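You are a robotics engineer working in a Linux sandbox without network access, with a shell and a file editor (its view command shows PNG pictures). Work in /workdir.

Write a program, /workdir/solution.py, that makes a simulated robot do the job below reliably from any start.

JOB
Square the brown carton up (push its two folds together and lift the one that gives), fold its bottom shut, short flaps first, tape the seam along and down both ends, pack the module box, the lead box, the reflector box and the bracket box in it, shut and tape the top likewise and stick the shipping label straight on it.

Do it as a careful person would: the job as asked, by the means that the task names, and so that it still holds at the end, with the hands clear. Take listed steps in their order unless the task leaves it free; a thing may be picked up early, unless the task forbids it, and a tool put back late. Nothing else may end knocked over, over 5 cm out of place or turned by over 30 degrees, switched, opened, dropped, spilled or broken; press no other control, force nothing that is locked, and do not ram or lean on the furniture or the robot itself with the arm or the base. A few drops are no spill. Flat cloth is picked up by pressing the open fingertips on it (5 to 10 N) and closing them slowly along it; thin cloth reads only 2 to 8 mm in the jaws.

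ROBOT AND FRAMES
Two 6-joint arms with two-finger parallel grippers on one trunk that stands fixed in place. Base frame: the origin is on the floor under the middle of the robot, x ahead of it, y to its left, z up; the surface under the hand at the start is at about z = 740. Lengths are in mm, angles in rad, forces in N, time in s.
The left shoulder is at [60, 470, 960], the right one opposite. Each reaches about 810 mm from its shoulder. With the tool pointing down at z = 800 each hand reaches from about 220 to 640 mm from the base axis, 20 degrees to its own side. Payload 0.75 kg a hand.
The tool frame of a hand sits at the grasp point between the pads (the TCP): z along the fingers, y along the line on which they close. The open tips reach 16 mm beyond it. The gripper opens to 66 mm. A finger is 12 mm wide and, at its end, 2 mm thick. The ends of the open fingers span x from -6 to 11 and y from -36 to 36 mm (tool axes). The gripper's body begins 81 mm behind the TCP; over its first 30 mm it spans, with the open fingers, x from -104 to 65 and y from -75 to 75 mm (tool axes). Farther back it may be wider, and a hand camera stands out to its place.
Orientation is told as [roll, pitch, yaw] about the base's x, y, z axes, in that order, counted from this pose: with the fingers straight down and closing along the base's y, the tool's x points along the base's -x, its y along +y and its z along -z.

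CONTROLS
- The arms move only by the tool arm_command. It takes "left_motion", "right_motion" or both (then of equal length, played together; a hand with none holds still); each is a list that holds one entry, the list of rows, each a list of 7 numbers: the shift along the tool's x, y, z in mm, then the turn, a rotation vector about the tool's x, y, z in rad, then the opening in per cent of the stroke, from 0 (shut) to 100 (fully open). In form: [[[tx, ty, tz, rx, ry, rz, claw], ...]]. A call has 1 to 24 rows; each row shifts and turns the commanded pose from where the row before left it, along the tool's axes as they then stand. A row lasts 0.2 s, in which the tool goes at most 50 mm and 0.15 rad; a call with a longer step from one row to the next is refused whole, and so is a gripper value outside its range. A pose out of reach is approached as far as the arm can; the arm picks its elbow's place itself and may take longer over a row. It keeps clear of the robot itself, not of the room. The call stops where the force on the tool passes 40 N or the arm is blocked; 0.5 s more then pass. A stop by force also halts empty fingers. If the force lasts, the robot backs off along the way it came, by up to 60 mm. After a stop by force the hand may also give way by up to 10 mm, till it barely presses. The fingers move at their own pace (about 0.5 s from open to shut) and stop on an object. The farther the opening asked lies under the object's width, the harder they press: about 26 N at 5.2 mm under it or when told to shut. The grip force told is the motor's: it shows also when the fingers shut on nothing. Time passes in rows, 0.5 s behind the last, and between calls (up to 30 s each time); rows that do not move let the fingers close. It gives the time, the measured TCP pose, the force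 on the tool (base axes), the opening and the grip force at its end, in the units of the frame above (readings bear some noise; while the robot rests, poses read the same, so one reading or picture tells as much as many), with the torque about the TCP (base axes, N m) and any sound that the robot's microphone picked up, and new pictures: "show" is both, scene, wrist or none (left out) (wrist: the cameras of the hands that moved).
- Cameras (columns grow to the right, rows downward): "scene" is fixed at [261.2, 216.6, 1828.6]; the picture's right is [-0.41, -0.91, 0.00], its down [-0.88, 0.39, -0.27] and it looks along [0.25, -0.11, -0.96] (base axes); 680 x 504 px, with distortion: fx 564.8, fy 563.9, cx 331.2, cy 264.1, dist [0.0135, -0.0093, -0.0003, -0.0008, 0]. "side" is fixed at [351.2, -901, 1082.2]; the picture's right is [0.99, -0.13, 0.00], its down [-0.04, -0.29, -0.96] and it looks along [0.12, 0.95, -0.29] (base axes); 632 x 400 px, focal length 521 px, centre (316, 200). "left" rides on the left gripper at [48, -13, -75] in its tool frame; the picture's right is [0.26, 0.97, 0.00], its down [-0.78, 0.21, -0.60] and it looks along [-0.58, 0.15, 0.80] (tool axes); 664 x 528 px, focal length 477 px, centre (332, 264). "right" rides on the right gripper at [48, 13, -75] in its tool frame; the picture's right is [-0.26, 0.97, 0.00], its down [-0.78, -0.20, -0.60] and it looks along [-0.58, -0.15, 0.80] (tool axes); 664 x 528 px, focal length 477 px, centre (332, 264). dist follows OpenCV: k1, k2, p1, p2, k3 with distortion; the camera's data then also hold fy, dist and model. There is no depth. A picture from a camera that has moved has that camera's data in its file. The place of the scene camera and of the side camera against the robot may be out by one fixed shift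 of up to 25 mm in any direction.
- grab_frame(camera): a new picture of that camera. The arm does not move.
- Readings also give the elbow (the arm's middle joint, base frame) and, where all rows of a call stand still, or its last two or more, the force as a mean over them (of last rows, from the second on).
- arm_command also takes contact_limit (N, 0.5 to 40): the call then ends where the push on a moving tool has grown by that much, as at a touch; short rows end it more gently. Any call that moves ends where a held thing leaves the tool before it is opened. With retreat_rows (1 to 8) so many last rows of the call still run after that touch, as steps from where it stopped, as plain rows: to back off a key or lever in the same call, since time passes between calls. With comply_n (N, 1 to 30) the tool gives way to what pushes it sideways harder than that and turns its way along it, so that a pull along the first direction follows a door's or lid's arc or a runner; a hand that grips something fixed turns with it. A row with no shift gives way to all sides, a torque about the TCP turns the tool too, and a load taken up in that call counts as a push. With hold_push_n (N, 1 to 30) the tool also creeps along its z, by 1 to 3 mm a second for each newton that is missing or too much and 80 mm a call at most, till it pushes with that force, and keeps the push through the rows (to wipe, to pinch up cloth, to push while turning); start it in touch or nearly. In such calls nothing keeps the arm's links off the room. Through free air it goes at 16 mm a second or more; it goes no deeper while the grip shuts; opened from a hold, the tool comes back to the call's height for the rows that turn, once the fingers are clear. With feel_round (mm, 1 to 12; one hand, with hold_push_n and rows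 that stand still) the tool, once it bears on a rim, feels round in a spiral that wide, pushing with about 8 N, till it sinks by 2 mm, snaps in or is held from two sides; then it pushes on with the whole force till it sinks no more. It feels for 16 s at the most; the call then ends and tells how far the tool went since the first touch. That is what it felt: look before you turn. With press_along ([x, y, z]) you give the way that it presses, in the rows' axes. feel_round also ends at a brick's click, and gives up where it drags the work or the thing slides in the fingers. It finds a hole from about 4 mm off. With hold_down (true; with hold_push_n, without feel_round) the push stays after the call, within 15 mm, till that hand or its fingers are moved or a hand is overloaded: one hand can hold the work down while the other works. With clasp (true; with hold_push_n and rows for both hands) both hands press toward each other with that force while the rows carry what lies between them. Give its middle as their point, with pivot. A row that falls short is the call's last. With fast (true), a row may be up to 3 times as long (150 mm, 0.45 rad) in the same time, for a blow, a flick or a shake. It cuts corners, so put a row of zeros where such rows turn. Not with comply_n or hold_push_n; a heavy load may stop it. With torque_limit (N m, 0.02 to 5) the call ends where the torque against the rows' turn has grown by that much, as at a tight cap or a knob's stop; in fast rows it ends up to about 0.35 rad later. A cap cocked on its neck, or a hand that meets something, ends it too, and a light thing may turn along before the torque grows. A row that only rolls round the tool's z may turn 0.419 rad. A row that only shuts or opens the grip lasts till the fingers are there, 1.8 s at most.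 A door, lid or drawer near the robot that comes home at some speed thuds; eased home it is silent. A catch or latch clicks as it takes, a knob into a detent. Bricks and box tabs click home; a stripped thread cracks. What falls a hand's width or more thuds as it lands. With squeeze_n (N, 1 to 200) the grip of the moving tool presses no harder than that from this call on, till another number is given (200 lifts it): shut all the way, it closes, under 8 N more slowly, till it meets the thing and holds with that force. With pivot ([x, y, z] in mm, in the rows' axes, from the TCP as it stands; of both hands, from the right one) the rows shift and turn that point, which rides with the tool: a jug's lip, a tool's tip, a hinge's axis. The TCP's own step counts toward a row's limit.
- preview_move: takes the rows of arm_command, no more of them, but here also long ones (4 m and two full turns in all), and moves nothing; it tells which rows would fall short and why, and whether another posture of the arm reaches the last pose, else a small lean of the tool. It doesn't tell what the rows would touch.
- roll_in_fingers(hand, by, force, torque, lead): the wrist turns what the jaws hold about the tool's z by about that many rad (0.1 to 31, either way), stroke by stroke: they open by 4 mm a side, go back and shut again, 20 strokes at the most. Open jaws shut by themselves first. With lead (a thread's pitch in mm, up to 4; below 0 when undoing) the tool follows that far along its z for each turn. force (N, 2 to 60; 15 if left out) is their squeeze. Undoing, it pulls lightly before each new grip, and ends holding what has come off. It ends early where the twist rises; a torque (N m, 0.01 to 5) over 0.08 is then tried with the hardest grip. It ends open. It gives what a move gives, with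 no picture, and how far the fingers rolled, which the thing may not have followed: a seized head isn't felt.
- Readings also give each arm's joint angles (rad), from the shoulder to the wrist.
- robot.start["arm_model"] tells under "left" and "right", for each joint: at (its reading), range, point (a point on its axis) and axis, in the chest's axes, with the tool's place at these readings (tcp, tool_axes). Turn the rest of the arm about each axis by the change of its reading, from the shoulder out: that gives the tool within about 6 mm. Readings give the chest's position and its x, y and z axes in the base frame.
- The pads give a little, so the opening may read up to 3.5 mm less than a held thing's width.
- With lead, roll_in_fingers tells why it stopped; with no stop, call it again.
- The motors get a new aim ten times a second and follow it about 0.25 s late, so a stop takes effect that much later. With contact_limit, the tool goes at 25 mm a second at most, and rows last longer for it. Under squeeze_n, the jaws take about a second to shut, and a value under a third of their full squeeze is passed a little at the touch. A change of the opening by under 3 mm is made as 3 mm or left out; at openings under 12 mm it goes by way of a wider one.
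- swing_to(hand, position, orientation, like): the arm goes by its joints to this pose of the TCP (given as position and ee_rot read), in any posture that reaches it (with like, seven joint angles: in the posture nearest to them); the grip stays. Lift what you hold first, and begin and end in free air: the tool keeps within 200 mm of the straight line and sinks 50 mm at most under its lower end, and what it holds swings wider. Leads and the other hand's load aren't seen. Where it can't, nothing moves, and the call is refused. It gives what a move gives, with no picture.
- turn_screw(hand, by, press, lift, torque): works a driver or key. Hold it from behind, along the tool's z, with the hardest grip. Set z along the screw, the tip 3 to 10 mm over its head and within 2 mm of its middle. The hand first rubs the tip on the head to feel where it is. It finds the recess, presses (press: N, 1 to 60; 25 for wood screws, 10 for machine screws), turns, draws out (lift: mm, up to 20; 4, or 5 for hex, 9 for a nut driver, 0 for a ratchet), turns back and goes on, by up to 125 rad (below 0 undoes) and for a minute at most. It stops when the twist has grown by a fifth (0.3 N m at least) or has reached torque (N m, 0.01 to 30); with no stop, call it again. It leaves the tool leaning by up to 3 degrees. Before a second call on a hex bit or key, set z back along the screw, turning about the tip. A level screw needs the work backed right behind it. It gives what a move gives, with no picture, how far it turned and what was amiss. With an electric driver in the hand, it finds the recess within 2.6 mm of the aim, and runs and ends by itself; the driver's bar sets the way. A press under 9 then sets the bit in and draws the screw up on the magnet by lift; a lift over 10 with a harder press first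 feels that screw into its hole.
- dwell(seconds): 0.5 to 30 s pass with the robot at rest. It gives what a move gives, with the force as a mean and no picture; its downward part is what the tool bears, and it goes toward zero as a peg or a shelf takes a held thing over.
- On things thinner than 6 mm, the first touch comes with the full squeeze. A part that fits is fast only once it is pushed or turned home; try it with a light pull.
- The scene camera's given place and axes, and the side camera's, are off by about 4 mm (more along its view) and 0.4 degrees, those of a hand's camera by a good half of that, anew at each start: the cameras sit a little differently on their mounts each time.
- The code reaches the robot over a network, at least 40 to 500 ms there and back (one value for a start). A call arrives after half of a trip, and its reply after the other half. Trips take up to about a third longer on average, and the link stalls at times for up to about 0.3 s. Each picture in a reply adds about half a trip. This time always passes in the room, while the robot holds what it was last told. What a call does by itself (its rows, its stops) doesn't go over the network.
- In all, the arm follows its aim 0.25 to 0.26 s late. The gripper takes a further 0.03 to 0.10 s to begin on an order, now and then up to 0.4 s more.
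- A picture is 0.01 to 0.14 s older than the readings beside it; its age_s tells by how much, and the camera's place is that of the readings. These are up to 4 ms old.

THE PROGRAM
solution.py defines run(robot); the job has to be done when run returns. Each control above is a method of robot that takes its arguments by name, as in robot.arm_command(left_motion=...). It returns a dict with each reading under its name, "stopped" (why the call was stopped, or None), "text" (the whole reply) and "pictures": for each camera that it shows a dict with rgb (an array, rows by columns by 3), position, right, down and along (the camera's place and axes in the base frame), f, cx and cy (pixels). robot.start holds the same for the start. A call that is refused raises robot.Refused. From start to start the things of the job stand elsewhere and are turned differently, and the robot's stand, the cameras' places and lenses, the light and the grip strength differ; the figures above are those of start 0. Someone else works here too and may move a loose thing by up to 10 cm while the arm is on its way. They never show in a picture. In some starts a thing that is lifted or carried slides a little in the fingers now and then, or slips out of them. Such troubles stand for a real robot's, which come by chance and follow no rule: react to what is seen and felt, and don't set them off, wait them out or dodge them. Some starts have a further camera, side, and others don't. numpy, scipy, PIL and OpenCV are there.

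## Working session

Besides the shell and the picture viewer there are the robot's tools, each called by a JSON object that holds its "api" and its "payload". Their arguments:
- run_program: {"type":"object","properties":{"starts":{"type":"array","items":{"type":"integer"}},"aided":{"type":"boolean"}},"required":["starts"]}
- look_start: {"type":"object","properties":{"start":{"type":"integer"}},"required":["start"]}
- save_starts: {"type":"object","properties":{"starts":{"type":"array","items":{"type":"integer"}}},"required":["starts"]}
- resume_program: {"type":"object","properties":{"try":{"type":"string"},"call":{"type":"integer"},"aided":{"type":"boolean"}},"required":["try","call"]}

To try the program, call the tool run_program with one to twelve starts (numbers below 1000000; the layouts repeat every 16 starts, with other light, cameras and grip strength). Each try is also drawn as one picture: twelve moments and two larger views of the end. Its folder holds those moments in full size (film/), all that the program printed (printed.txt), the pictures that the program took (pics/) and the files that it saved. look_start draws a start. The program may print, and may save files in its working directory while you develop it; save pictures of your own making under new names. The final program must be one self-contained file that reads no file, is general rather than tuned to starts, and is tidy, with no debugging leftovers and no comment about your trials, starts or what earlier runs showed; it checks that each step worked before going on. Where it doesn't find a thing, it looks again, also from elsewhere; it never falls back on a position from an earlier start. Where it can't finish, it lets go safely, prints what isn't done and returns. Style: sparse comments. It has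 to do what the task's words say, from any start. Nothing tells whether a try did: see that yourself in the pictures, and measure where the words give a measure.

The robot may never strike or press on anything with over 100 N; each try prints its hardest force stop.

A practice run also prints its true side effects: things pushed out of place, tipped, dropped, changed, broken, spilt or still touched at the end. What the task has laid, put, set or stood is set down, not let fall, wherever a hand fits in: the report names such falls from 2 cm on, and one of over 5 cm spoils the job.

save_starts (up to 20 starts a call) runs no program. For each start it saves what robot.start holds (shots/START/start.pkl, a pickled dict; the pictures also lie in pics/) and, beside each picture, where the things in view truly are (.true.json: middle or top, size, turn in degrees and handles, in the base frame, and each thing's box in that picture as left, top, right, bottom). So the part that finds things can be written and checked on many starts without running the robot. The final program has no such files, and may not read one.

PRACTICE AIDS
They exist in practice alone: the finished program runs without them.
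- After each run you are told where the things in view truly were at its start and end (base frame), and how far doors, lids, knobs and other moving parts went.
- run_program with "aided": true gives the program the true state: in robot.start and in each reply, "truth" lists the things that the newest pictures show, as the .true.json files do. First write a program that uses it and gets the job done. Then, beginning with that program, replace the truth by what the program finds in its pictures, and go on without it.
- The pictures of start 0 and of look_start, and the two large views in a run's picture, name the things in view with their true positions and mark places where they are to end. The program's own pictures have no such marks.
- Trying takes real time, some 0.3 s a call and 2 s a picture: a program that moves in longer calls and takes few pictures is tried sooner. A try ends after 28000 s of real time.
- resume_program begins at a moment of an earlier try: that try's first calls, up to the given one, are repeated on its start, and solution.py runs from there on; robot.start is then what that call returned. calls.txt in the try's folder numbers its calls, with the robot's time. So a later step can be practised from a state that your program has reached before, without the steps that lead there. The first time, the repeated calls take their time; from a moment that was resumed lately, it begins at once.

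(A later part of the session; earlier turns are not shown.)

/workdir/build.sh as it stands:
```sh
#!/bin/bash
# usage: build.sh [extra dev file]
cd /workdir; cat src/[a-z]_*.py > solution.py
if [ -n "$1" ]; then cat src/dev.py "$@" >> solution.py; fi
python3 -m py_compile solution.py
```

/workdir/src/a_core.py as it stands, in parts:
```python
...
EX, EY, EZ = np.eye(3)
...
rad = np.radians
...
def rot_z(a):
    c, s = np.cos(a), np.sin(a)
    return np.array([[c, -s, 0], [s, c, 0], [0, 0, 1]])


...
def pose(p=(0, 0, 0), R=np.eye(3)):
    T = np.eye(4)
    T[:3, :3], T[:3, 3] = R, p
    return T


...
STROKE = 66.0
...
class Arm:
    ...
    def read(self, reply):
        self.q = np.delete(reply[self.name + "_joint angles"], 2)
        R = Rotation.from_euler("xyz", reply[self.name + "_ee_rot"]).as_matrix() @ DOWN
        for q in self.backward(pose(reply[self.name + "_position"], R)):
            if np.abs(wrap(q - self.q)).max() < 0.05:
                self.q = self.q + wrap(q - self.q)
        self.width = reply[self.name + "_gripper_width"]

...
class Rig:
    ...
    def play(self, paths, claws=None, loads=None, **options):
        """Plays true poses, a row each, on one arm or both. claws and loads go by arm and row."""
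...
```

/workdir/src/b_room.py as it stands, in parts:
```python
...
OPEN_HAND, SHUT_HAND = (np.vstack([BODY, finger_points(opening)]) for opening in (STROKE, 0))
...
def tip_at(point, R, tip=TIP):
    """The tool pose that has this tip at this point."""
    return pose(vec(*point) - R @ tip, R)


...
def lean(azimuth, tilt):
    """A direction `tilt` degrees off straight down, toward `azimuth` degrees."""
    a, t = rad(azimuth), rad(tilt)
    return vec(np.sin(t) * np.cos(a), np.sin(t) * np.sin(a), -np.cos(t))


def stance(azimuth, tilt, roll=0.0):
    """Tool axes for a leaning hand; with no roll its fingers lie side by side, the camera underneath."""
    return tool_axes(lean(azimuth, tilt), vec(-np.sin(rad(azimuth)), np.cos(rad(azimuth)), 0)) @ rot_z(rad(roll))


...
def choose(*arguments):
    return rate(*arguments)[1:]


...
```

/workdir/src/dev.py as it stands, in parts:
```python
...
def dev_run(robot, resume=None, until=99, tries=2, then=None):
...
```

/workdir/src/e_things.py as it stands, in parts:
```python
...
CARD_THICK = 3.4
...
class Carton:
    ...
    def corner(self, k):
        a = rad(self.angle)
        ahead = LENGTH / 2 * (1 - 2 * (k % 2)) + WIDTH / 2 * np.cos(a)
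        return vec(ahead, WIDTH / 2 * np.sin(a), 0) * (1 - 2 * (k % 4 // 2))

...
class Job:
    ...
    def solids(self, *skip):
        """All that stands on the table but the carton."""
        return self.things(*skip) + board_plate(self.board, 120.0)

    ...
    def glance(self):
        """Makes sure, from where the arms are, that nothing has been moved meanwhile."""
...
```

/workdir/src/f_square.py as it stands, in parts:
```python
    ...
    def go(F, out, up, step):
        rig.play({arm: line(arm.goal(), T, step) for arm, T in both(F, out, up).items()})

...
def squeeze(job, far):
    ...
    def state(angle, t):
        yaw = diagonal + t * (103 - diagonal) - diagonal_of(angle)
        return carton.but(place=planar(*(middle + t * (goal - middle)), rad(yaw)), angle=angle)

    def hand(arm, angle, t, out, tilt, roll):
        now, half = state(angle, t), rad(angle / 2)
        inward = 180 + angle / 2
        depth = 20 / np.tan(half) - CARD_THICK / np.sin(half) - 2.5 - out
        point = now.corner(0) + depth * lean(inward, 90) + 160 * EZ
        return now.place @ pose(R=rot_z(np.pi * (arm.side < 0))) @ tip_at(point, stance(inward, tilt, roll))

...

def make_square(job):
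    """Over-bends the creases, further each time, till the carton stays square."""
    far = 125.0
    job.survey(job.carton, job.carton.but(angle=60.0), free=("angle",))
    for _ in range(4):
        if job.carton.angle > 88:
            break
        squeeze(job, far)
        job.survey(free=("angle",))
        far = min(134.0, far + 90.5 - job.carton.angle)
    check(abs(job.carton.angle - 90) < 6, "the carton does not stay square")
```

View /workdir/runs/060_start13/film.png

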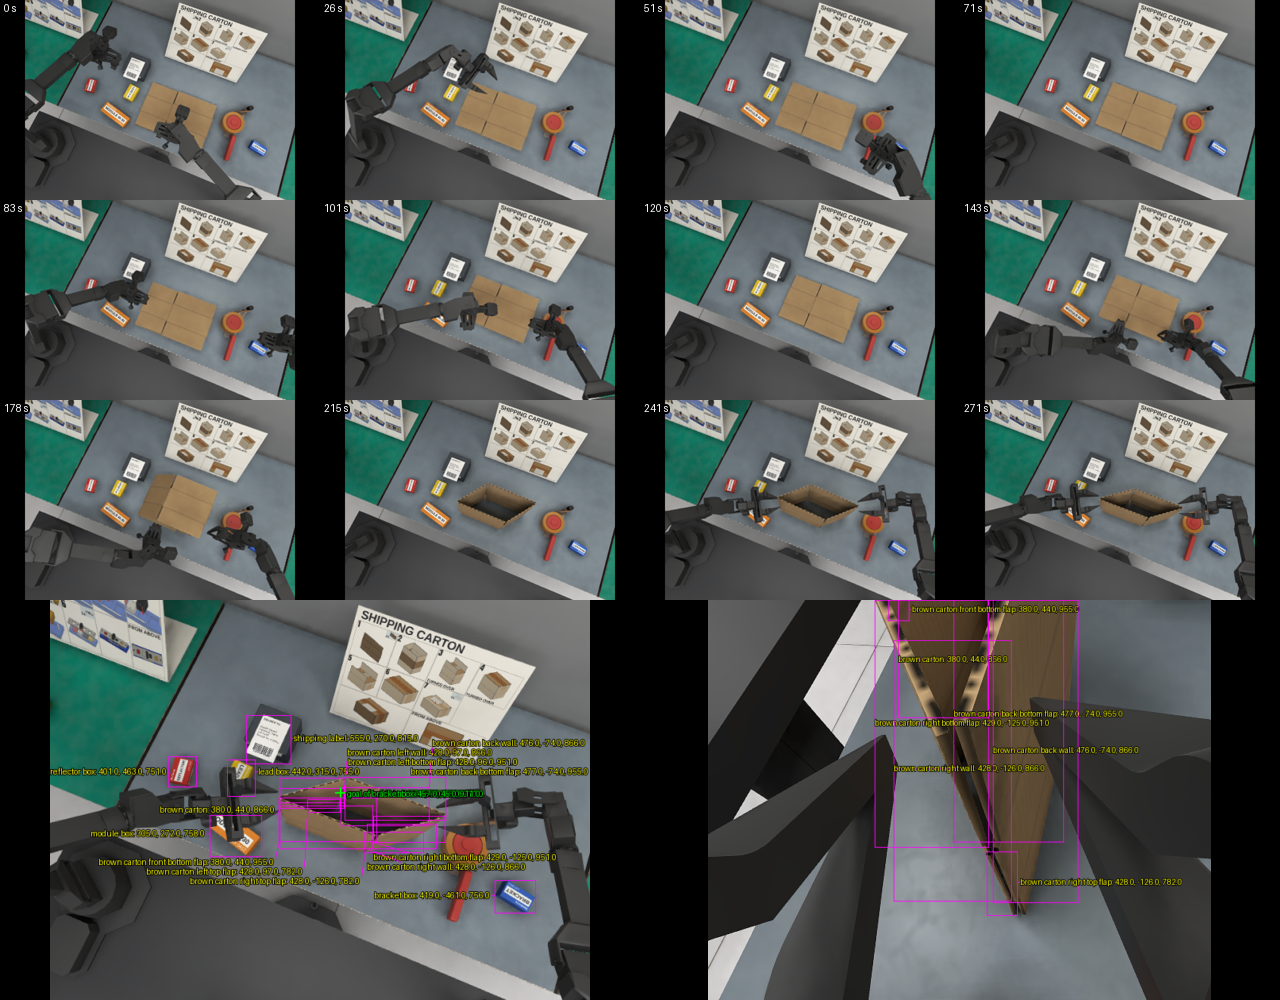

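```bash
cd /workdir && python - <<'E'
import re
s=open('src/f_square.py').read()
old=s[s.index("    def hand(arm, angle, t, out, tilt, roll):"):s.index("def make_square")]
new='''    def hand(arm, angle, t, out, opening, tilt, roll):
        now, half = state(angle, t), rad(angle / 2)
        inward = 180 + angle / 2
        depth = opening / 2 / np.tan(half) - CARD_THICK / np.sin(half) - 2.5 - out
        point = now.corner(0) + depth * lean(inward, 90) + 160 * EZ
        return now.place @ pose(R=rot_z(np.pi * (arm.side < 0))) @ tip_at(point, stance(inward, tilt, roll))

    def snug(angle):
        """Fingers set wide would wedge a sharp fold shut."""
        return np.clip(4 * round(6 * np.tan(rad(angle / 2))), 16, 40)

    closing = [(first, 0, out, snug(first)) for out in (28, 21, 14, 8, 4, 4, 4, 4, 0)]
    pushing = [(angle, t, 0, snug(angle)) for t, angle in np.linspace((0, first), (1, far), 22)[1:]]
    easing = [(angle, 1, 0, 40) for angle in (far, *np.arange(far, 80, -4))] + [(82, 1, 20, 40), (82, 1, 45, 40)]
    holds = {}
    for arm in rig.arms:
        keys = [(first, 0, 36, snug(first))] + pushing[::4] + easing[-1:]
        options = [(abs(tilt - 65) / 20 + (roll == 0) / 4, [hand(arm, *key, tilt, roll) for key in keys], (tilt, roll))
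                   for tilt in (65, 55) for roll in (180, 0)]
        holds[arm], posture = choose(arm, options, OPEN_HAND, job.solids())
        job.go(arm, posture, 44)
    job.glance()
    job.carton = state(90.0, 1)
    steps = closing + pushing + easing
    claws = [100 / STROKE * (44 if k < 5 else step[3]) for k, step in enumerate(steps)]
    rig.play({arm: [hand(arm, *step, *holds[arm]) for step in steps] for arm in rig.arms}, dict.fromkeys(rig.arms, claws))


'''
s=s.replace(old,new)
open('src/f_square.py','w').write(s)
E
cat > tmp/r.py <<'E'
def run(robot): dev_run(robot, '060_start13/ck_03_stand_up.pkl', until=7)
E
./build.sh tmp/r.py; cat src/g_flaps.py
```

```text
# ---------------------------------------------------------------- flaps, and turning the carton

SHORT, LONG = (1, 3), (0, 2)
HAND_BUT_TIPS = np.vstack([BODY, finger_points(0, 25)])


def sides_for(rig, carton, pair):
    """Gives each arm the one of two opposite sides that lies toward it."""
    return dict(zip(rig.arms, sorted(pair, key=lambda k: -carton.wall(k)[1, 3])))


def choose_pair(job, options, points, solids, enough=20.0):
    """Chooses for both arms from options(arm), so that the hands also keep clear of each other."""
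    for first in (job.rig.right, job.rig.left):
        second = job.rig.other(first)
        try:
            (poses, tag), posture = choose(first, [(c, P, (P, tag)) for c, P, tag in options(first)], points, solids, enough)
            moving = [hand_solids(T, 0) for T in poses]
            return {first: (tag, posture), second: choose(second, options(second), points, solids, enough, moving)}
        except Failed:
            continue
    raise Failed("the two hands find no way to get there together")


def on_flap(carton, k, fold, grasp, out=0.0):
    """Shut fingertips on the outer face of a flap. grasp: the hand's turn from square on, its tilt, its closing line."""
    turn, tilt, across = grasp
    wall, flap = carton.wall(k), carton.flap(k, fold)
    tilt = np.interp(fold, [-60, -10, 90, 140], [84, tilt, tilt, 12 + abs(turn) / 5])
    R = wall[:3, :3] @ tool_axes(lean(turn, tilt), across)
    return touch(apply(flap, (-CARD_THICK / 2, 0, np.interp(fold, [90, 140], [56, 51]))), -flap[:3, 0], R, out)


def fold_reached(carton, k, arm):
    x, _, z = apply(inv(carton.flap(k, 0)) @ arm.place(), TIP)
    return np.degrees(np.arctan2(x, z)) + 4


def plan_flaps(job, carton, pair, far):
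    sides = sides_for(job.rig, carton, pair)
    first = min(carton.long if pair == LONG else carton.short, 0.0) - 4
    beside = carton.but(level=carton.level - 10).panels(20, LONG) * (pair == SHORT)

    def options(arm):
        found = []
        for turn in (0, 25, -25, 50, -50):
            for tilt in (32, 45):
                for across in (EX, -EX, EY, -EY):
                    grasp = (turn, tilt, across)
                    poses = [on_flap(carton, sides[arm], first, grasp, 25)]
                    poses += [on_flap(carton, sides[arm], fold, grasp) for fold in np.linspace(first, far, 7)]
                    found.append((abs(turn) / 50 + (pair == LONG) * (abs(across[0]) + (45 - tilt) / 40), poses, grasp))
        return found

    return sides, first, choose_pair(job, options, HAND_BUT_TIPS, job.solids() + beside + carton.panels()[::2], 14)


def fold_flaps(job, pair, far, seconds):
    """Pushes two opposite flaps in to `far` degrees at once and holds them there, so that the creases set."""
    rig, carton = job.rig, job.carton
    sides, first, plans = plan_flaps(job, carton, pair, far)
    for arm, (_, posture) in plans.items():
        job.go(arm, posture, 0)
    job.glance()

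    def push(steps, forces):
        rig.play({arm: [on_flap(carton, k, fold, plans[arm][0], out) for fold, out, _ in steps] for arm, k in sides.items()},
                 loads={arm: [[(-carton.flap(k, fold)[:3, 0] * forces[arm] * share, TIP)] for fold, _, share in steps]
                        for arm, k in sides.items()})

    forces = dict.fromkeys(rig.arms, 6.0 if pair == LONG else 4.0)
    push([(first, out, 0) for out in (18, 12, 6, 2)], forces)
    for begin, end in zip((first, 36, 70), (36, 70, far)):
        push([(fold, 0, np.interp(fold, [first + 4, first + 30], [0, 1])) for fold in np.linspace(begin, end, 3 + int((end - begin) / 5))], forces)
        more = dict(forces)
        for _ in range(5):
            behind = [arm for arm, k in sides.items() if fold_reached(carton, k, arm) < end - (4 if end == far else 12)]
            if not behind:
                break
            more.update({arm: more[arm] + 3 for arm in behind})
            push([(end, 0, 1)] * 2, more)
    reached = min(fold_reached(carton, k, arm) for arm, k in sides.items())
    rig.wait(seconds)
    rest = 88.0 if pair == SHORT else 52.0
    push([(fold, 0, 0) for fold in np.arange(far - 3, rest - 30, -6)] + [(rest - 30, 15, 0), (rest - 30, 35, 0)], forces)
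    check(reached > far - 14, "the flaps do not go down")
    job.carton = carton.but(**{"short" if pair == SHORT else "long": rest})


def fold_short_flaps(job):
    job.survey()
    arrange(job, lambda carton: plan_flaps(job, carton, SHORT, 138.0) and 0, (-55, -70, -42, 70, -90))
    fold_flaps(job, SHORT, 138.0, 180)


def fold_long_flaps(job):
    job.survey(wanted=["tape gun"])
    arrange(job, lambda carton: taping_cost(job, carton), (-28, -36, -20, -44))
    fold_flaps(job, LONG, 91.0, 120)


def spread_flaps(job):
    """Bends the long top flaps outward, to let a hand in."""
    rig = job.rig
    job.survey(free=("long",))
    carton = job.carton
    sides = sides_for(rig, carton, LONG)

    def hand(arm, fold, out, up, grasp):
        flap = carton.flap(sides[arm], fold)
        R = carton.wall(sides[arm])[:3, :3] @ tool_axes(lean(*grasp), -EY)
        return shifted(touch(apply(flap, (CARD_THICK / 2, 0, 60)), flap[:3, 0], R, out), up * EZ)

    first = min(carton.long, 0.0)
    steps = [(first, 17, up) for up in (50, 36, 24, 12, 0)] + [(first, out, 0) for out in (13, 9)]
    steps += [(fold, np.interp(fold, [-30, 0], [0, 7]), 0) for fold in np.linspace(first - 4, -96, 22)]
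    steps += [(-96, 0, 0)] * 40 + [(fold, 3, 0) for fold in range(-90, -41, 8)] + [(-40, 8, up) for up in (10, 30, 50)]
    plans = choose_pair(job, lambda arm: [(abs(turn) / 60 + tilt / 30, [hand(arm, *step, (turn, tilt)) for step in steps[:30:4]], (turn, tilt))
                                          for turn in (0, 50, -50) for tilt in (10, 16, 22)], SHUT_HAND, job.solids(), 12)
    for arm, (_, posture) in plans.items():
        job.go(arm, posture, 0)
    job.glance()
    job.carton = carton.but(long=-50.0)
    rig.play({arm: [hand(arm, *step, plans[arm][0]) for step in steps] for arm in rig.arms},
             loads={arm: [[(carton.flap(k, fold)[:3, 0] * np.interp(n, [7, 11, 68, 69], [0, 5, 5, 0]), TIP)]
                          for n, (fold, _, _) in enumerate(steps)] for arm, k in sides.items()})
    job.survey(free=("long",))
    check(job.carton.long < -38, "the top flaps do not stay spread")


def sweep_room(job, places):
    """The least room that the carton's walls have at these places."""
    corners = [job.carton.corner(k) for k in range(5)]
    rim = np.vstack([np.linspace(a, b, 12) for a, b in zip(corners, corners[1:])])
    return room(places, np.vstack([rim + z * EZ for z in (10, 70)]), job.solids()) - CARD_THICK


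def plan_swivel(job, target):
    """Both hands' postures and ways to take the carton between the fingertips and turn and shift it."""
    carton, here = job.carton, job.carton.place
    turn = wrap(heading(target) - heading(here), np.pi)
    turn += np.pi * (turn < -rad(75))
    steps = [(0, out) for out in (35, 27, 19, 12, 7, 3, 0, -2, -4, -5)]
    steps += [(t, -5) for t in np.linspace(0, 1, 6 + int(abs(turn) * 9 + apart(here, target)[0] / 12))]
    steps += [(1, out) for out in (-5, 0, 5, 15, 25, 35)]
    keys = steps[:1] + [(t, 0) for t in np.linspace(0, 1, 5)] + steps[-1:]
    placed = {t: carton.but(place=planar(*blend(here, target, t)[:2, 3], heading(here) + t * turn)) for t, _ in keys + steps}
    check(sweep_room(job, [placed[t].place for t, _ in steps[9:-5]]) > 0, "there is no room to turn the carton")

    def plan(pair):
        walls = {arm: {t: placed[t].wall(k) for t in placed} for arm, k in sides_for(job.rig, placed[0.5], pair).items()}
        under_flap = pair == LONG and carton.long < -20

        def hand(arm, t, out, first, last, tilt, roll):
            wall = walls[arm][t]
            R = wall[:3, :3] @ stance(first + t * (last - first), tilt, roll)
            return touch(apply(wall, (-CARD_THICK / 2, 0, carton.level - 30 - 12 * under_flap)), -wall[:3, 0], R, out)

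        grasps = [(a, b, tilt, roll) for a in (-40, -20, 0, 20, 40) for b in (-40, -20, 0, 20, 40)
                  for tilt in ((78,) if under_flap else (58, 42)) for roll in (0, 180)]
        plans = choose_pair(job, lambda arm: [((abs(g[0]) + abs(g[1]) + abs(58 - g[2])) / 90, [hand(arm, *key, *g) for key in keys], g)
                                              for g in grasps], SHUT_HAND, job.solids() + [TOP])
        return 0, {arm: (posture, [hand(arm, *step, *grasp) for step in steps[1:]]) for arm, (grasp, posture) in plans.items()}

    return cheapest(plan, [(abs(placed[0.5].wall(pair[0])[0, 0]), pair) for pair in (LONG, SHORT)])


def swivel(job, target):
    plans = plan_swivel(job, target)
    for arm, (posture, _) in plans.items():
        job.go(arm, posture, 0)
    job.glance()
    job.carton = job.carton.but(place=target)
    job.rig.play({arm: way for arm, (_, way) in plans.items()})


def arrange(job, cost_of, azimuths, best_y=-10):
    """Turns and shifts the carton till cost_of finds the next step easy enough. The best azimuth comes first."""
    def plan(place):
        cost = cost_of(job.carton.but(place=place))
        plan_swivel(job, place)
        return cost, place

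    for limit in (1.5, 2.5, 4):
        try:
            if job.carton.place[0, 3] > job.edge + 62 and cost_of(job.carton) < limit:
                return
        except Failed:
            pass
        candidates = []
        for k, azimuth in enumerate(azimuths):
            for x in np.arange(max(345, job.edge + 85), 441, 18):
                for y in range(-130, 111, 24):
                    place = planar(x, y, rad(azimuth))
                    spare = sweep_room(job, [place])
                    if spare > 8:
                        candidates.append((0.35 * k + abs(x - 395) / 50 + abs(y - best_y) / 90 + max(0.0, 1 - spare / 50) ** 2, place))
        swivel(job, cheapest(plan, candidates, 120))
        job.survey()
    cost_of(job.carton)


def plan_flip(job, carton):
    """Both hands' ways to clasp the carton by its long walls, lift it, turn it end over end and set it down."""
    place = carton.facing_away().place
    rising = [(z, 0, np.interp(z, [RIM_X, 215], [20, 0])) for z in np.linspace(RIM_X, 215, 12)]
    heights = [*np.linspace(215, 70, 16), *np.arange(66, UPRIGHT - HEIGHT / 2 - 2, -4)]
    sinking = [(z, np.pi, np.interp(z, [100, 200], [-36, 0])) for z in heights]
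    steps = ([(*rising[0], out) for out in (30, 22, 14, 8, 3, 0, -2, -4)]
             + [(*step, -4) for step in rising + [(215, a, 0) for a in np.linspace(0, np.pi, 32)] + sinking]
             + [(*sinking[-1], out) for out in (-4, 0, 6, 16, 30)])
    check(place[0, 3] < job.board[0, 3] - 140, "the carton stands too near the board")

    def hand(arm, sense, roll, z, turn, tilt, out):
        R = stance(-90 * arm.side, 90 - tilt, roll)
        return place @ pose(z * EZ, rot_y(sense * turn)) @ touch(arm.side * (WIDTH / 2 + CARD_THICK) * EY, arm.side * EY, R, out)

    def plan(sense):
        rated = {arm: rate(arm, [(0, [hand(arm, sense, roll, *step) for step in steps[::5] + steps[-1:]], roll) for roll in (0, 180)],
                           OPEN_HAND, job.solids() + [TOP]) for arm in job.rig.arms}
        cost = sum(cost for cost, _, _ in rated.values()) / 3
        return cost, (cost, {arm: (posture, [hand(arm, sense, roll, *step) for step in steps],
                                   [[(place[:3, 1] * arm.side * 6 * (out < -3), TIP)] for *_, out in steps])
                             for arm, (_, roll, posture) in rated.items()})

    return cheapest(plan, [(0, 1), (0, -1)])


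def turn_over(job):
    job.survey()
    if job.carton.level == BOTTOM_UP:
        arrange(job, lambda carton: plan_flip(job, carton)[0], (-10, 5, -22), 35)
        before, (_, plans) = job.carton, plan_flip(job, job.carton)
        for arm, (posture, _, _) in plans.items():
            job.go(arm, posture, 56)
        job.glance()
        job.carton = Carton(before.place, UPRIGHT, 180 - before.angle)
        try:
            job.rig.play({arm: plan[1] for arm, plan in plans.items()}, loads={arm: plan[2] for arm, plan in plans.items()})
        finally:
            back_off(job)
            job.survey(job.carton, before)
    check(job.carton.level == UPRIGHT, "the carton is not turned over")
```

```bash
cd /workdir && cat src/h_tape.py src/i_pack.py
```

```text
# ---------------------------------------------------------------- taping

GUN_HOLD = pose((-39, -18, -3), stance(0, 0, 180))
GUN_POINTS = np.vstack([solid.corners() for solid in gun_solids(pose())])
END = LENGTH / 2 + CARD_THICK

# The roller's track: along the seam, over the carton's top, the gun's pitch, and the push inward and down.
FIRST_HALF = ([(END + out, -57, 120, push, 0) for out, push in ((36, 0), (26, 0), (19, 0), (14, 0), (10, 3), (8, 7), (8, 7))]
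              + [(END + 8, z, 120, 7, 0) for z in np.linspace(-52, -6, 8)]
              + [(END + 10 * np.cos(rad(a)), 10 * np.sin(rad(a)), pitch, 5 * np.cos(rad(a)), 5 * np.sin(rad(a)))
                 for a, pitch in ((0, 116), (20, 112), (45, 106), (70, 100), (90, 95), (90, 90))]
              + [(s, 10, 85, 0, 5) for s in np.linspace(END - 5, 0, 18)])
SECOND_HALF = ([(s, 10, pitch, 0, 5) for s, pitch in zip(np.linspace(-5, -END, 20), np.linspace(83, 38, 20))]
               + [(-END - out, 9, 37, 0, 0) for out in range(4, 25, 4)] + [(-END - 22, z, 37, 0, 0) for z in (4, 0, -5, -10)]
               + [(-END - 14, -11, 37, -2, 0), (-END - 6, -12, 37, -9, 0), (-END - 6, -12, 37, -9, 0)]
               + [(-END - 4, z, 37, -9, 0) for z in np.linspace(-16, -58, 12)]
               + [(-END - out, -57, 37, 0, 0) for out in (8, 12, 16, 20)])
CUT = [(-END - 32, -56, 48), (-END - 40, -56, 60), (-END - 45, -62, 68), (-END - 52, -73, 70), (-END - 85, -75, 72)]


def gun_axes(azimuth, pitch):
    return rot_z(rad(azimuth)) @ rot_x(np.pi / 2) @ rot_z(-rad(pitch))


def gun_at(carton, s, z, pitch):
    """The gun's pose with its roller at s along the seam and z over the shut flaps."""
    return carton.place @ pose((s, 0, carton.level + CARD_THICK / 2 + z), gun_axes(0, pitch)) @ pose(-ROLLER)


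def track_of(carton, hold):
    return [gun_at(carton, *step[:3]) @ hold for step in (FIRST_HALF + SECOND_HALF)[::6] + CUT]


def plan_track(job, carton, hold):
    arm, poses = job.rig.right, track_of(carton, hold)
    points = np.vstack([BODY, apply(inv(hold), GUN_POINTS)])
    cost, _, posture = rate(arm, [(0, poses, None)], points, job.solids("tape gun") + [PLATE], 25)
    stretch = max(np.linalg.norm((apply(T, (0, 0, -HAND)) - arm.shoulder)[:2]) for T in poses)
    check(stretch < 530, "the seam is too far for the tape gun")
    return cost + max(0.0, stretch - 490) / 20, posture


def raising(lying, azimuth):
    """The gun's way from lying to hanging nose down. While it is flat, the table bears its nose."""
    nose = ROLLER - GUN_LEVEL * EZ
    first = lying @ pose(nose)
    last, way = pose(first[:3, 3], gun_axes(azimuth, 70)), []
    for t in np.linspace(0, 1, 33):
        T = blend(first, last, t) @ pose(-nose)
        lift = TABLE - apply(T, GUN_POINTS)[:, 2].min() - 2 * min(1, 10 * t) + 300 * max(0, t - 0.55)
        way.append(shifted(T, lift * EZ))
    return way


def plan_gun(job, carton):
    lying, options = job.places["tape gun"], []
    for turn in (-20, 0, -40, 20):
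        way = [T @ GUN_HOLD for T in raising(lying, np.degrees(heading(lying)) + turn)]
        options.append((abs(turn + 20) / 60, [shifted(way[0], 80 * EZ)] + way[::4], way))
    points = np.vstack([BODY, finger_points(50), apply(inv(GUN_HOLD), GUN_POINTS)])
    return rate(job.rig.right, options, points, job.solids("tape gun") + [carton.bulk()], 20)


def straddle(carton, R, fold, out=0.0):
    """Open fingertips on both long flaps, one on each side of the seam, and their opening in per cent."""
    _, y, z = apply(inv(carton.place) @ carton.flap(0, fold), (-CARD_THICK / 2, 0, 56))
    return carton.place @ tip_at((-75, 0, z + out + 6 * abs(R[2, 0])), R), min(100.0, 200 * y / STROKE)


def plan_straddle(job, carton):
    axes = [(abs(tilt - 35) / 20 + roll / 900, stance(0, tilt, roll)) for tilt in (35, 25, 45) for roll in (0, 180)]
    options = [(cost, [straddle(carton, R, *key)[0] for key in ((50, 45), (90, 0))], R) for cost, R in axes]
    return rate(job.rig.left, options, OPEN_HAND, job.solids())


def plan_steady(job, carton):
    """The left fingertips on the flap beside the seam, out of the gun's way."""
    options = []
    for azimuth in (-90, -75, -60):
        for s in (0, -30):
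            poses = [carton.place @ touch(vec(s, 58, carton.level + CARD_THICK / 2), EZ, stance(azimuth, 40, 180), out)
                     for out in (50, 0)]
            options.append(((90 + azimuth) / 60 - s / 100, poses, poses[1]))
    return rate(job.rig.left, options, SHUT_HAND, job.solids())


def taping_cost(job, carton):
    """How hard it is to fold the long flaps and tape the carton at this place."""
    carton = carton.facing_away()
    shut = carton.but(short=90.0, long=50.0)
    check(-50 < azimuth_of(carton.place[:3, 0]) < -14, "the seam lies askew for the tape gun")
    cost = plan_track(job, shut, GUN_HOLD)[0] + plan_straddle(job, shut)[0] + plan_steady(job, shut)[0]
    plan_gun(job, shut)
    plan_flaps(job, carton, LONG, 91.0)
    return cost


def take_gun(job):
    rig, arm = job.rig, job.rig.right
    _, way, posture = plan_gun(job, job.carton)
    job.go(arm, posture, 50)
    job.glance()
    rig.move(arm, way[0], step=12)
    rig.settle(arm)
    if not 17 < rig.grip(arm, 0) < 26:
        rig.grip(arm, 50)
        rig.move(arm, shifted(way[0], 80 * EZ))
        raise Failed("the fingers have not met the gun's handle")
    job.take_up(arm, "tape gun", inv(pose((4.5, -2, 1.5), rot_y(rad(1.5)))) @ GUN_HOLD)
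    job.way_back[arm] = way, 50
    rig.play({arm: way})
    job.check_grip(arm)


def roll_along(job, steps):
    arm, carton = job.rig.right, job.carton
    hold = job.held[arm][1]
    job.rig.play({arm: [gun_at(carton, *step[:3]) @ hold for step in steps]},
                 loads={arm: [[(carton.place[:3, :3] @ (inward, 0, down), apply(inv(hold), ROLLER))]
                              for *_, inward, down in steps]})


def lift_off(rig, arm):
    arm.load = []
    rig.move(arm, arm.goal() @ pose((0, 0, -15)), step=5)
    rig.move(arm, arm.goal() @ pose((0, 0, -40)))


def lay_tape(job):
    """One strip up the far end, along the seam and down the near end, while the left hand holds the flaps."""
    rig, carton = job.rig, job.carton
    left, right = rig.arms
    _, R, posture = plan_straddle(job, carton)
    job.go(left, posture, STROKE)
    job.glance()
    steps = [(50, out) for out in (32, 20, 10, 0)] + [(fold, 0) for fold in (*range(53, 91, 3), 90, 90)]
    poses, claws = zip(*(straddle(carton, R, *step) for step in steps))
    rig.play({left: poses}, {left: claws}, {left: [[(np.interp(fold, [53, 90], [0, 14]) * EZ, TIP)] for fold, _ in steps]})
    left.load = [(14 * EZ, TIP)]
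    check(abs(left.miss()[2]) < 7, "the long flaps do not lie down")
    job.carton = carton = carton.but(long=90.0)
    job.go(right, plan_track(job, carton, job.held[right][1])[1])
    job.check_grip(right)
    roll_along(job, FIRST_HALF)
    lift_off(rig, left)
    _, steady, posture = plan_steady(job, carton)
    job.go(left, posture, 0)
    rig.move(left, shifted(steady, 8 * EZ), step=12)
    rig.move(left, steady, step=3)
    left.load = [(14 * EZ, TIP)]
    rig.play({left: [steady] * 2})
    roll_along(job, SECOND_HALF)
    rig.heard = ""
    hold = job.held[right][1]
    rig.move(right, *(gun_at(carton, *step) @ hold for step in CUT), step=7)
    for out, pitch in ((65, 80), (100, 85)):
        if "snap" not in rig.heard:
            rig.move(right, gun_at(carton, -END - out, -75, pitch) @ hold, step=8)
    check("snap" in rig.heard, "the tape is not cut")
    rig.move(right, shifted(right.goal(), 95 * EZ), step=15)
    lift_off(rig, left)


def tape_on(view, frame, lengths):
    """For each length along the frame's x, whether tape lies there; the card beside it is less saturated."""
    saturation = view.colours()[1]
    strip, beside = (np.median(view.flatten(frame, lengths, ys, saturation), axis=1)
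                     for ys in (np.arange(-9.0, 10, 2), np.r_[-58:-43:2.0, 44:59:2.0]))
    return strip > np.median(beside) + 0.1


def tape_holds(job):
    """Looks at the seam and at both ends."""
    rig, carton = job.rig, job.carton.facing_away()
    top = carton.place @ pose((0, 0, carton.level + CARD_THICK / 2))
    if carton.long < 80 or tape_on(rig.look(), top, np.arange(-102.0, 103, 3)).mean() < 0.9:
        return False
    for arm, end in ((rig.left, top @ pose(R=rot_z(np.pi))), (rig.right, top)):
        down = end @ pose((END, 0, 0), rot_y(np.pi / 2))
        inward = azimuth_of(-end[:3, 0])
        directions = [(inward - turn, tilt) for turn in (40, 20, 55, 0, -25) for tilt in (55, 42, 68)]
        if tape_on(job.peek(arm, apply(down, (30, 0, 0)), directions, 230), down, np.arange(8.0, 33, 2)).mean() < 0.9:
            return False
    return True


def tape_seam(job):
    rig = job.rig
    job.survey(job.carton, job.carton.but(long=50.0), job.carton.but(long=90.0), free=("long",),
               wanted=["tape gun"] * (rig.right not in job.held))
    if job.carton.long < 41:
        fold_long_flaps(job)
        job.survey(free=("long",))
    job.carton = job.carton.facing_away()
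    if rig.right not in job.held:
        take_gun(job)
    lay_tape(job)
    job.put_back(rig.right)
    job.survey(job.carton, job.carton.but(long=50.0), free=("long",))
    check(tape_holds(job), "the tape does not run along the seam and down both ends")
    job.carton.long = 90.0


# ---------------------------------------------------------------- packing

FLOOR = 2 * CARD_THICK + 0.6
INSIDE = (WIDTH - CARD_THICK) / 2
PACKING_AZIMUTHS = (-15, -35, 5)


def holds_for(size):
    """Tool poses in a box's frame, with the fingers on two sides near its top, and their costs."""
    found = []
    for turn in (0, 90, 180, 270):
        if size[1 - turn // 90 % 2] < STROKE - 5:
            for pitch in (0, 15, -15, 30, -30, 42, -42):
                R = rot_z(rad(turn)) @ rot_y(rad(pitch)) @ DOWN
                found.append((abs(pitch) / 50, tip_at((0, 0, size[2] / 2 - min(15 + abs(pitch) / 10, size[2] - 7)), R)))
    return found


def width_in(size, hold):
    return np.abs(hold[:3, 1]) @ size


def packed_solids(job, carton):
    return [Solid(carton.place @ T, job.sizes[name]) for name, T in job.packed.items()]


def slots_for(job, name):
    """Places in the carton's frame. The module box lies along one wall and the others are stacked across
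    beside it, in the middle, where the short flaps do not sweep."""
    size = job.sizes[name]
    if name == "module box":
        return [pose((0, 0, FLOOR + size[2] / 2), rot_z(yaw)) for yaw in (0, np.pi)]
    side = -np.sign(job.packed["module box"][1, 3])
    below = FLOOR + sum(job.sizes[other][2] for other in job.packed if other != "module box")
    y = INSIDE - size[0] / 2 + 2.5 if below == FLOOR else 30
    return [pose((0, side * y, below + size[2] / 2), rot_z(yaw)) for yaw in (np.pi / 2, -np.pi / 2)]


def plan_put(job, carton, arm, name, hold):
    """The way down into the carton. Beside the module box, a box slides down the wall."""
    size, options = job.sizes[name], []
    for slot in slots_for(job, name):
        y, z = slot[1:3, 3]
        over = max(12, FLOOR + 48 + size[2] / 2 - z)
        for gap in (0, 6, 12):
            way = [(0, -y / 2, 125 + size[2] / 2 - z), (0, -y / 4, over + 15), (0, -y / 4, over), (0, 0, over), (0, 0, gap)]
            poses = [carton.place @ shifted(slot, d) @ hold for d in way]
            options.append((gap / 10, poses, (poses, slot)))
    points = np.vstack([BODY, finger_points(min(STROKE, width_in(size, hold) + 7))])
    return rate(arm, options, points, carton.panels() + packed_solids(job, carton) + job.solids(name), 8)


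def plan_shove(job, carton, arm):
    """The fingertips' way to push the module box against the wall on this arm's side."""
    side, size = arm.side * np.sign(carton.place[1, 1]), job.sizes["module box"]
    first, last = job.packed["module box"][1, 3] - side * size[1] / 2, side * (INSIDE - size[1] + 1)
    options, z = [], FLOOR + size[2] - 12
    for begin in (-14, -20, -26, -32):
        for end in (0, 8, -8):
            for roll in (0, 180):
                start = first - side * (11 - begin / 4)
                spots = [(start, 135, begin), (start, z, begin), (last, z, end), (last - 10 * side, z, end), (start, 135, begin)]
                poses = [carton.place @ touch(vec(0, y, up), -side * EY, stance(90 * side, tilt, roll)) for y, up, tilt in spots]
                options.append((abs(end) / 30 - (begin + 14) / 40, poses, (poses, side)))
    return rate(arm, options, SHUT_HAND, carton.panels() + job.solids(), 8)


def shove_module(job):
    rig = job.rig
    job.survey(free=("long",), wanted=["lead box"])
    arm = rig.left if job.places["lead box"][1, 3] > 0 else rig.right
    arrange(job, lambda carton: plan_shove(job, carton, arm)[0] / 2, PACKING_AZIMUTHS, 35 * arm.side)
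    _, (poses, side), posture = plan_shove(job, job.carton, arm)
    job.go(arm, posture, 0)
    job.glance()
    rig.move(arm, poses[1], step=12)
    rig.move(arm, *poses[2:4], step=4)
    rig.move(arm, poses[4], step=12)
    job.packed["module box"][1, 3] = side * (INSIDE - job.sizes["module box"][1] / 2)


def grasps_for(job, name):
    """The ways in which a hand can take a box if the carton is not in the way, with their costs."""
    box, solids, found = job.places[name], job.solids(name) + [TOP], []
    for arm in job.rig.arms:
        for cost, hold in holds_for(job.sizes[name]):
            poses = [box @ hold @ pose((0, 0, -70)), box @ hold, shifted(box @ hold, 50 * EZ)]
            try:
                cost, _, posture = rate(arm, [(cost, poses, None)], OPEN_HAND, solids, 10)
                found.append((cost, (arm, hold, posture, poses)))
            except Failed:
                continue
    return found


def plan_pick(job, carton, name, grasps):
    def plan(grasp):
        arm, hold, posture, poses = grasp
        check(room(poses, OPEN_HAND, carton.panels()) > 12, f"the carton is in the way of the {name}")
        cost = plan_put(job, carton, arm, name, hold)[0]
        return cost, (cost, arm, hold, posture)

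    return cheapest(plan, grasps)


def draw_near(job, name):
    """Hooks the fingertips behind a box that no hand can take, and draws it closer."""
    box, size = job.places[name], job.sizes[name]
    arm = job.rig.left if box[1, 3] > 0 else job.rig.right
    toward, options = azimuth_of(box[:3, 3] - arm.shoulder), []
    for axis, half in ((sign * box[:3, k], size[k] / 2) for k in (0, 1) for sign in (1, -1)):
        off = abs(wrap(azimuth_of(axis) - toward, 360))
        for tilt in (42, 32, 52) * int(off < 70):
            for roll in (0, 180):
                R = stance(toward, tilt, roll)
                spot = box[:3, 3] + size[2] / 2 * EZ + axis * (half + 10 + 10 * np.tan(rad(tilt)))
                poses = [tip_at(spot + d, R) for d in (40 * EZ, -12 * EZ, -12 * EZ - 95 * axis, 40 * EZ - 90 * axis)]
                free = room([shifted(box, -d * axis) for d in (25, 50, 80)], Solid(pose(), size).points(), job.solids(name) + [job.carton.bulk()])
                options.append((off / 60 + tilt / 60 + 3 * (free < 3), poses, poses))
    poses, posture = choose(arm, options, SHUT_HAND, job.solids(name) + [job.carton.bulk()])
    job.go(arm, posture, 0)
    job.glance()
    job.rig.move(arm, *poses[1:], step=6)
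    job.survey(free=("long",), wanted=[name])


def pick(job, name):
    rig = job.rig
    if not grasps_for(job, name):
        draw_near(job, name)
    grasps = grasps_for(job, name)
    check(grasps, f"no hand can take the {name}")
    arrange(job, lambda carton: plan_pick(job, carton, name, grasps)[0] / 2, PACKING_AZIMUTHS, 35 * grasps[0][1][0].side)
    _, arm, hold, posture = plan_pick(job, job.carton, name, grasps_for(job, name))
    job.go(arm, posture, STROKE)
    rig.settle(arm)
    before = job.places[name]
    check(job.sight(rig.look(arm), name) and apart(before, job.places[name])[0] < 15, f"the {name} was moved")
    grasp = min((job.places[name] @ pose(R=rot_z(yaw)) @ hold for yaw in (0, np.pi)), key=lambda T: apart(T, arm.goal())[1])
    width = width_in(job.sizes[name], hold)
    rig.move(arm, grasp @ pose((0, 0, -28)), step=12)
    rig.settle(arm, within=1.0)
    rig.move(arm, grasp, step=5)
    check(np.linalg.norm(arm.miss()) < 6, f"a finger has come down on the {name}")
    if abs(rig.grip(arm, 0) - width + 1) > 4:
        rig.grip(arm, STROKE)
        raise Failed(f"the fingers have not met the {name}")
    way = [grasp] + line(grasp, shifted(grasp, 50 * EZ), 8)
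    job.take_up(arm, name, hold)
    job.way_back[arm] = way, STROKE
    rig.play({arm: way})
    job.check_grip(arm)
    return arm


def pack(job, name):
    rig = job.rig
    holding = [arm for arm, (held, _) in job.held.items() if held == name]
    job.survey(free=("long",), wanted=[name] * (not holding))
    arm = holding[0] if holding else pick(job, name)
    job.go(arm, plan_put(job, job.carton, arm, name, job.held[arm][1])[2])
    job.check_grip(arm)
    job.glance()
    hold = job.held[arm][1]
    _, (poses, slot), _ = plan_put(job, job.carton, arm, name, hold)
    rig.move(arm, poses[0], step=14)
    rig.settle(arm)
    rig.move(arm, poses[1], step=12)
    rig.move(arm, *poses[2:], step=5)
    check(arm.miss()[2] < 12, f"the {name} does not go down into the carton")
    job.let_go(arm)
    rig.grip(arm, width_in(job.sizes[name], hold) + 7)
    job.loose.remove(name)
    job.packed[name] = slot
    rig.move(arm, shifted(poses[-1], 22 * EZ), step=5)
    rig.move(arm, poses[0], step=14)
```

{"api": "resume_program", "payload": {"try": "060_start13", "call": 152, "aided": true}}

```text
start 13: the program crashed; ended at 702 s after 108 calls; force stops 0; side effects: none; picture: runs/061_start13/film.png
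truly, at the start (base frame, mm): brown carton middle [425.0, 55.0, 742.0], turned -90.0 degrees; module box middle [305.0, 272.0, 758.0], turned -105.0 degrees; brown carton inside top [380.0, 55.0, 818.0], turned -90.0 degrees; lead box middle [445.0, 244.0, 755.0], turned 174.0 degrees; reflector box middle [401.0, 463.0, 751.0], turned 10.0 degrees; bracket box middle [419.0, -461.0, 756.0], turned 79.0 degrees; shipping label middle [555.0, 270.0, 815.0], turned -90.0 degrees; brown carton back bottom flap middle [336.0, -95.0, 751.0], turned to 0.0 degrees (shut 90.0, open 0.0); brown carton front bottom flap middle [336.0, 55.0, 742.0], turned to 0.0 degrees (shut 90.0, open 0.0); brown carton right bottom flap middle [340.0, -130.0, 744.0], turned to -0.0 degrees (shut 90.0, open 0.0); brown carton left bottom flap middle [340.0, 90.0, 748.0], turned to 0.0 degrees (shut 90.0, open 0.0); label feeder middle [581.0, 270.0, 777.0], turned -90.0 degrees; brown carton back wall middle [425.0, -95.0, 751.0], turned to 178.0 degrees (shut 90.0, open 0.0); brown carton right wall middle [425.0, -130.0, 744.0], turned to 2.0 degrees (shut 90.0, open 0.0); brown carton left wall middle [425.0, 90.0, 748.0], turned to 2.0 degrees (shut 90.0, open 0.0); brown carton back top flap middle [514.0, -95.0, 751.0], turned to 0.0 degrees (shut 90.0, open 0.0)
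truly, at the end (base frame, mm): brown carton middle [352.0, -74.0, 866.0], turned -38.0 degrees; module box middle [305.0, 272.0, 758.0], turned -105.0 degrees; brown carton inside top [398.0, -13.0, 911.0], turned -38.0 degrees; lead box middle [442.0, 315.0, 755.0], turned 178.0 degrees; reflector box middle [401.0, 463.0, 751.0], turned 10.0 degrees; bracket box middle [419.0, -461.0, 756.0], turned 79.0 degrees; shipping label middle [555.0, 270.0, 815.0], turned -90.0 degrees
truly, parts that move: brown carton back bottom flap turns from 90 (shut) to 0 (open) degrees: 0 at the start, -8.1 to 90.4 on the way, 53.2 at the end; brown carton front bottom flap turns from 90 (shut) to 0 (open) degrees: 0 at the start, -0.3 to 90.4 on the way, 53.3 at the end; brown carton right bottom flap turns from 90 (shut) to 0 (open) degrees: -0 at the start, -0 to 138.3 on the way, 88.3 at the end; brown carton left bottom flap turns from 90 (shut) to 0 (open) degrees: 0 at the start, 0 to 142.8 on the way, 88.3 at the end; brown carton back wall turns from 90 (shut) to 0 (open) degrees: 178 at the start, 66.3 to 178 on the way, 91.5 at the end; brown carton right wall turns from 90 (shut) to 0 (open) degrees: 2 at the start, 2 to 113.7 on the way, 88.5 at the end; brown carton left wall turns from 90 (shut) to 0 (open) degrees: 2 at the start, 2 to 113.7 on the way, 88.5 at the end; brown carton back top flap turns from 90 (shut) to 0 (open) degrees: 0 at the start, 0 to 3.4 on the way, 1.7 at the end
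.] az -36 axis [   0    0 -100] th 87 lb=87 rb=83
== ck_06_fold_long_flaps: call 253 t 693 cpu 20
Traceback (most recent call last):
  File "solution.py", line 2379, in run
    def run(robot): dev_run(robot, '060_start13/ck_03_stand_up.pkl', until=7)
                    ~~~~~~~^^^^^^^^^^^^^^^^^^^^^^^^^^^^^^^^^^^^^^^^^^^^^^^^^^
  File "solution.py", line 2371, in dev_run
    attempt(job, *step, tries=tries)
    ~~~~~~~^^^^^^^^^^^^^^^^^^^^^^^^^
  File "solution.py", line 2238, in attempt
    return step(job, *arguments)
  File "solution.py", line 2019, in tape_seam
    job.survey(job.carton, job.carton.but(long=50.0), job.carton.but(long=90.0), free=("long",),
    ~~~~~~~~~~^^^^^^^^^^^^^^^^^^^^^^^^^^^^^^^^^^^^^^^^^^^^^^^^^^^^^^^^^^^^^^^^^^^^^^^^^^^^^^^^^^
  File "solution.py", line 2356, in survey
    _survey(job, *a, **k)
    ~~~~~~~^^^^^^^^^^^^^^
  File "solution.py", line 1263, in survey
    seen = self.sight_carton(view, expected, free)
  File "solution.py", line 1209, in sight_carton
    fit, share, x = best_fit(view, mask, hidden, lambda v: moved(v).seen(),
                    ~~~~~~~~^^^^^^^^^^^^^^^^^^^^^^^^^^^^^^^^^^^^^^^^^^^^^^^
  File "solution.py", line 756, in best_fit
    ranked = sorted(guesses, key=lambda x: -np.prod(agreement(view, shape(x), mask, hidden)))
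  File "solution.py", line 756, in <lambda>
    ranked = sorted(guesses, key=lambda x: -np.prod(agreement(view, shape(x), mask, hidden)))
                                                                    ~~~~~^^^
  File "solution.py", line 1209, in <lambda>
    fit, share, x = best_fit(view, mask, hidden, lambda v: moved(v).seen(),
                                                           ~~~~~~~~~~~~~^^
  File "solution.py", line 1055, in seen
    lid = [Solid(self.place @ pose((0, 0, self.level)), (LENGTH, WIDTH, 2))] * (self.long > 80)
          ~~~~~~~~~~~~~~~~~~~~~~~~~~~~~~~~~~~~~~~~~~~~~~~~~~~~~~~~~~~~~~~~~~~^~~~~~~~~~~~~~~~~~
TypeError: can't multiply sequence by non-int of type 'numpy.bool'
```

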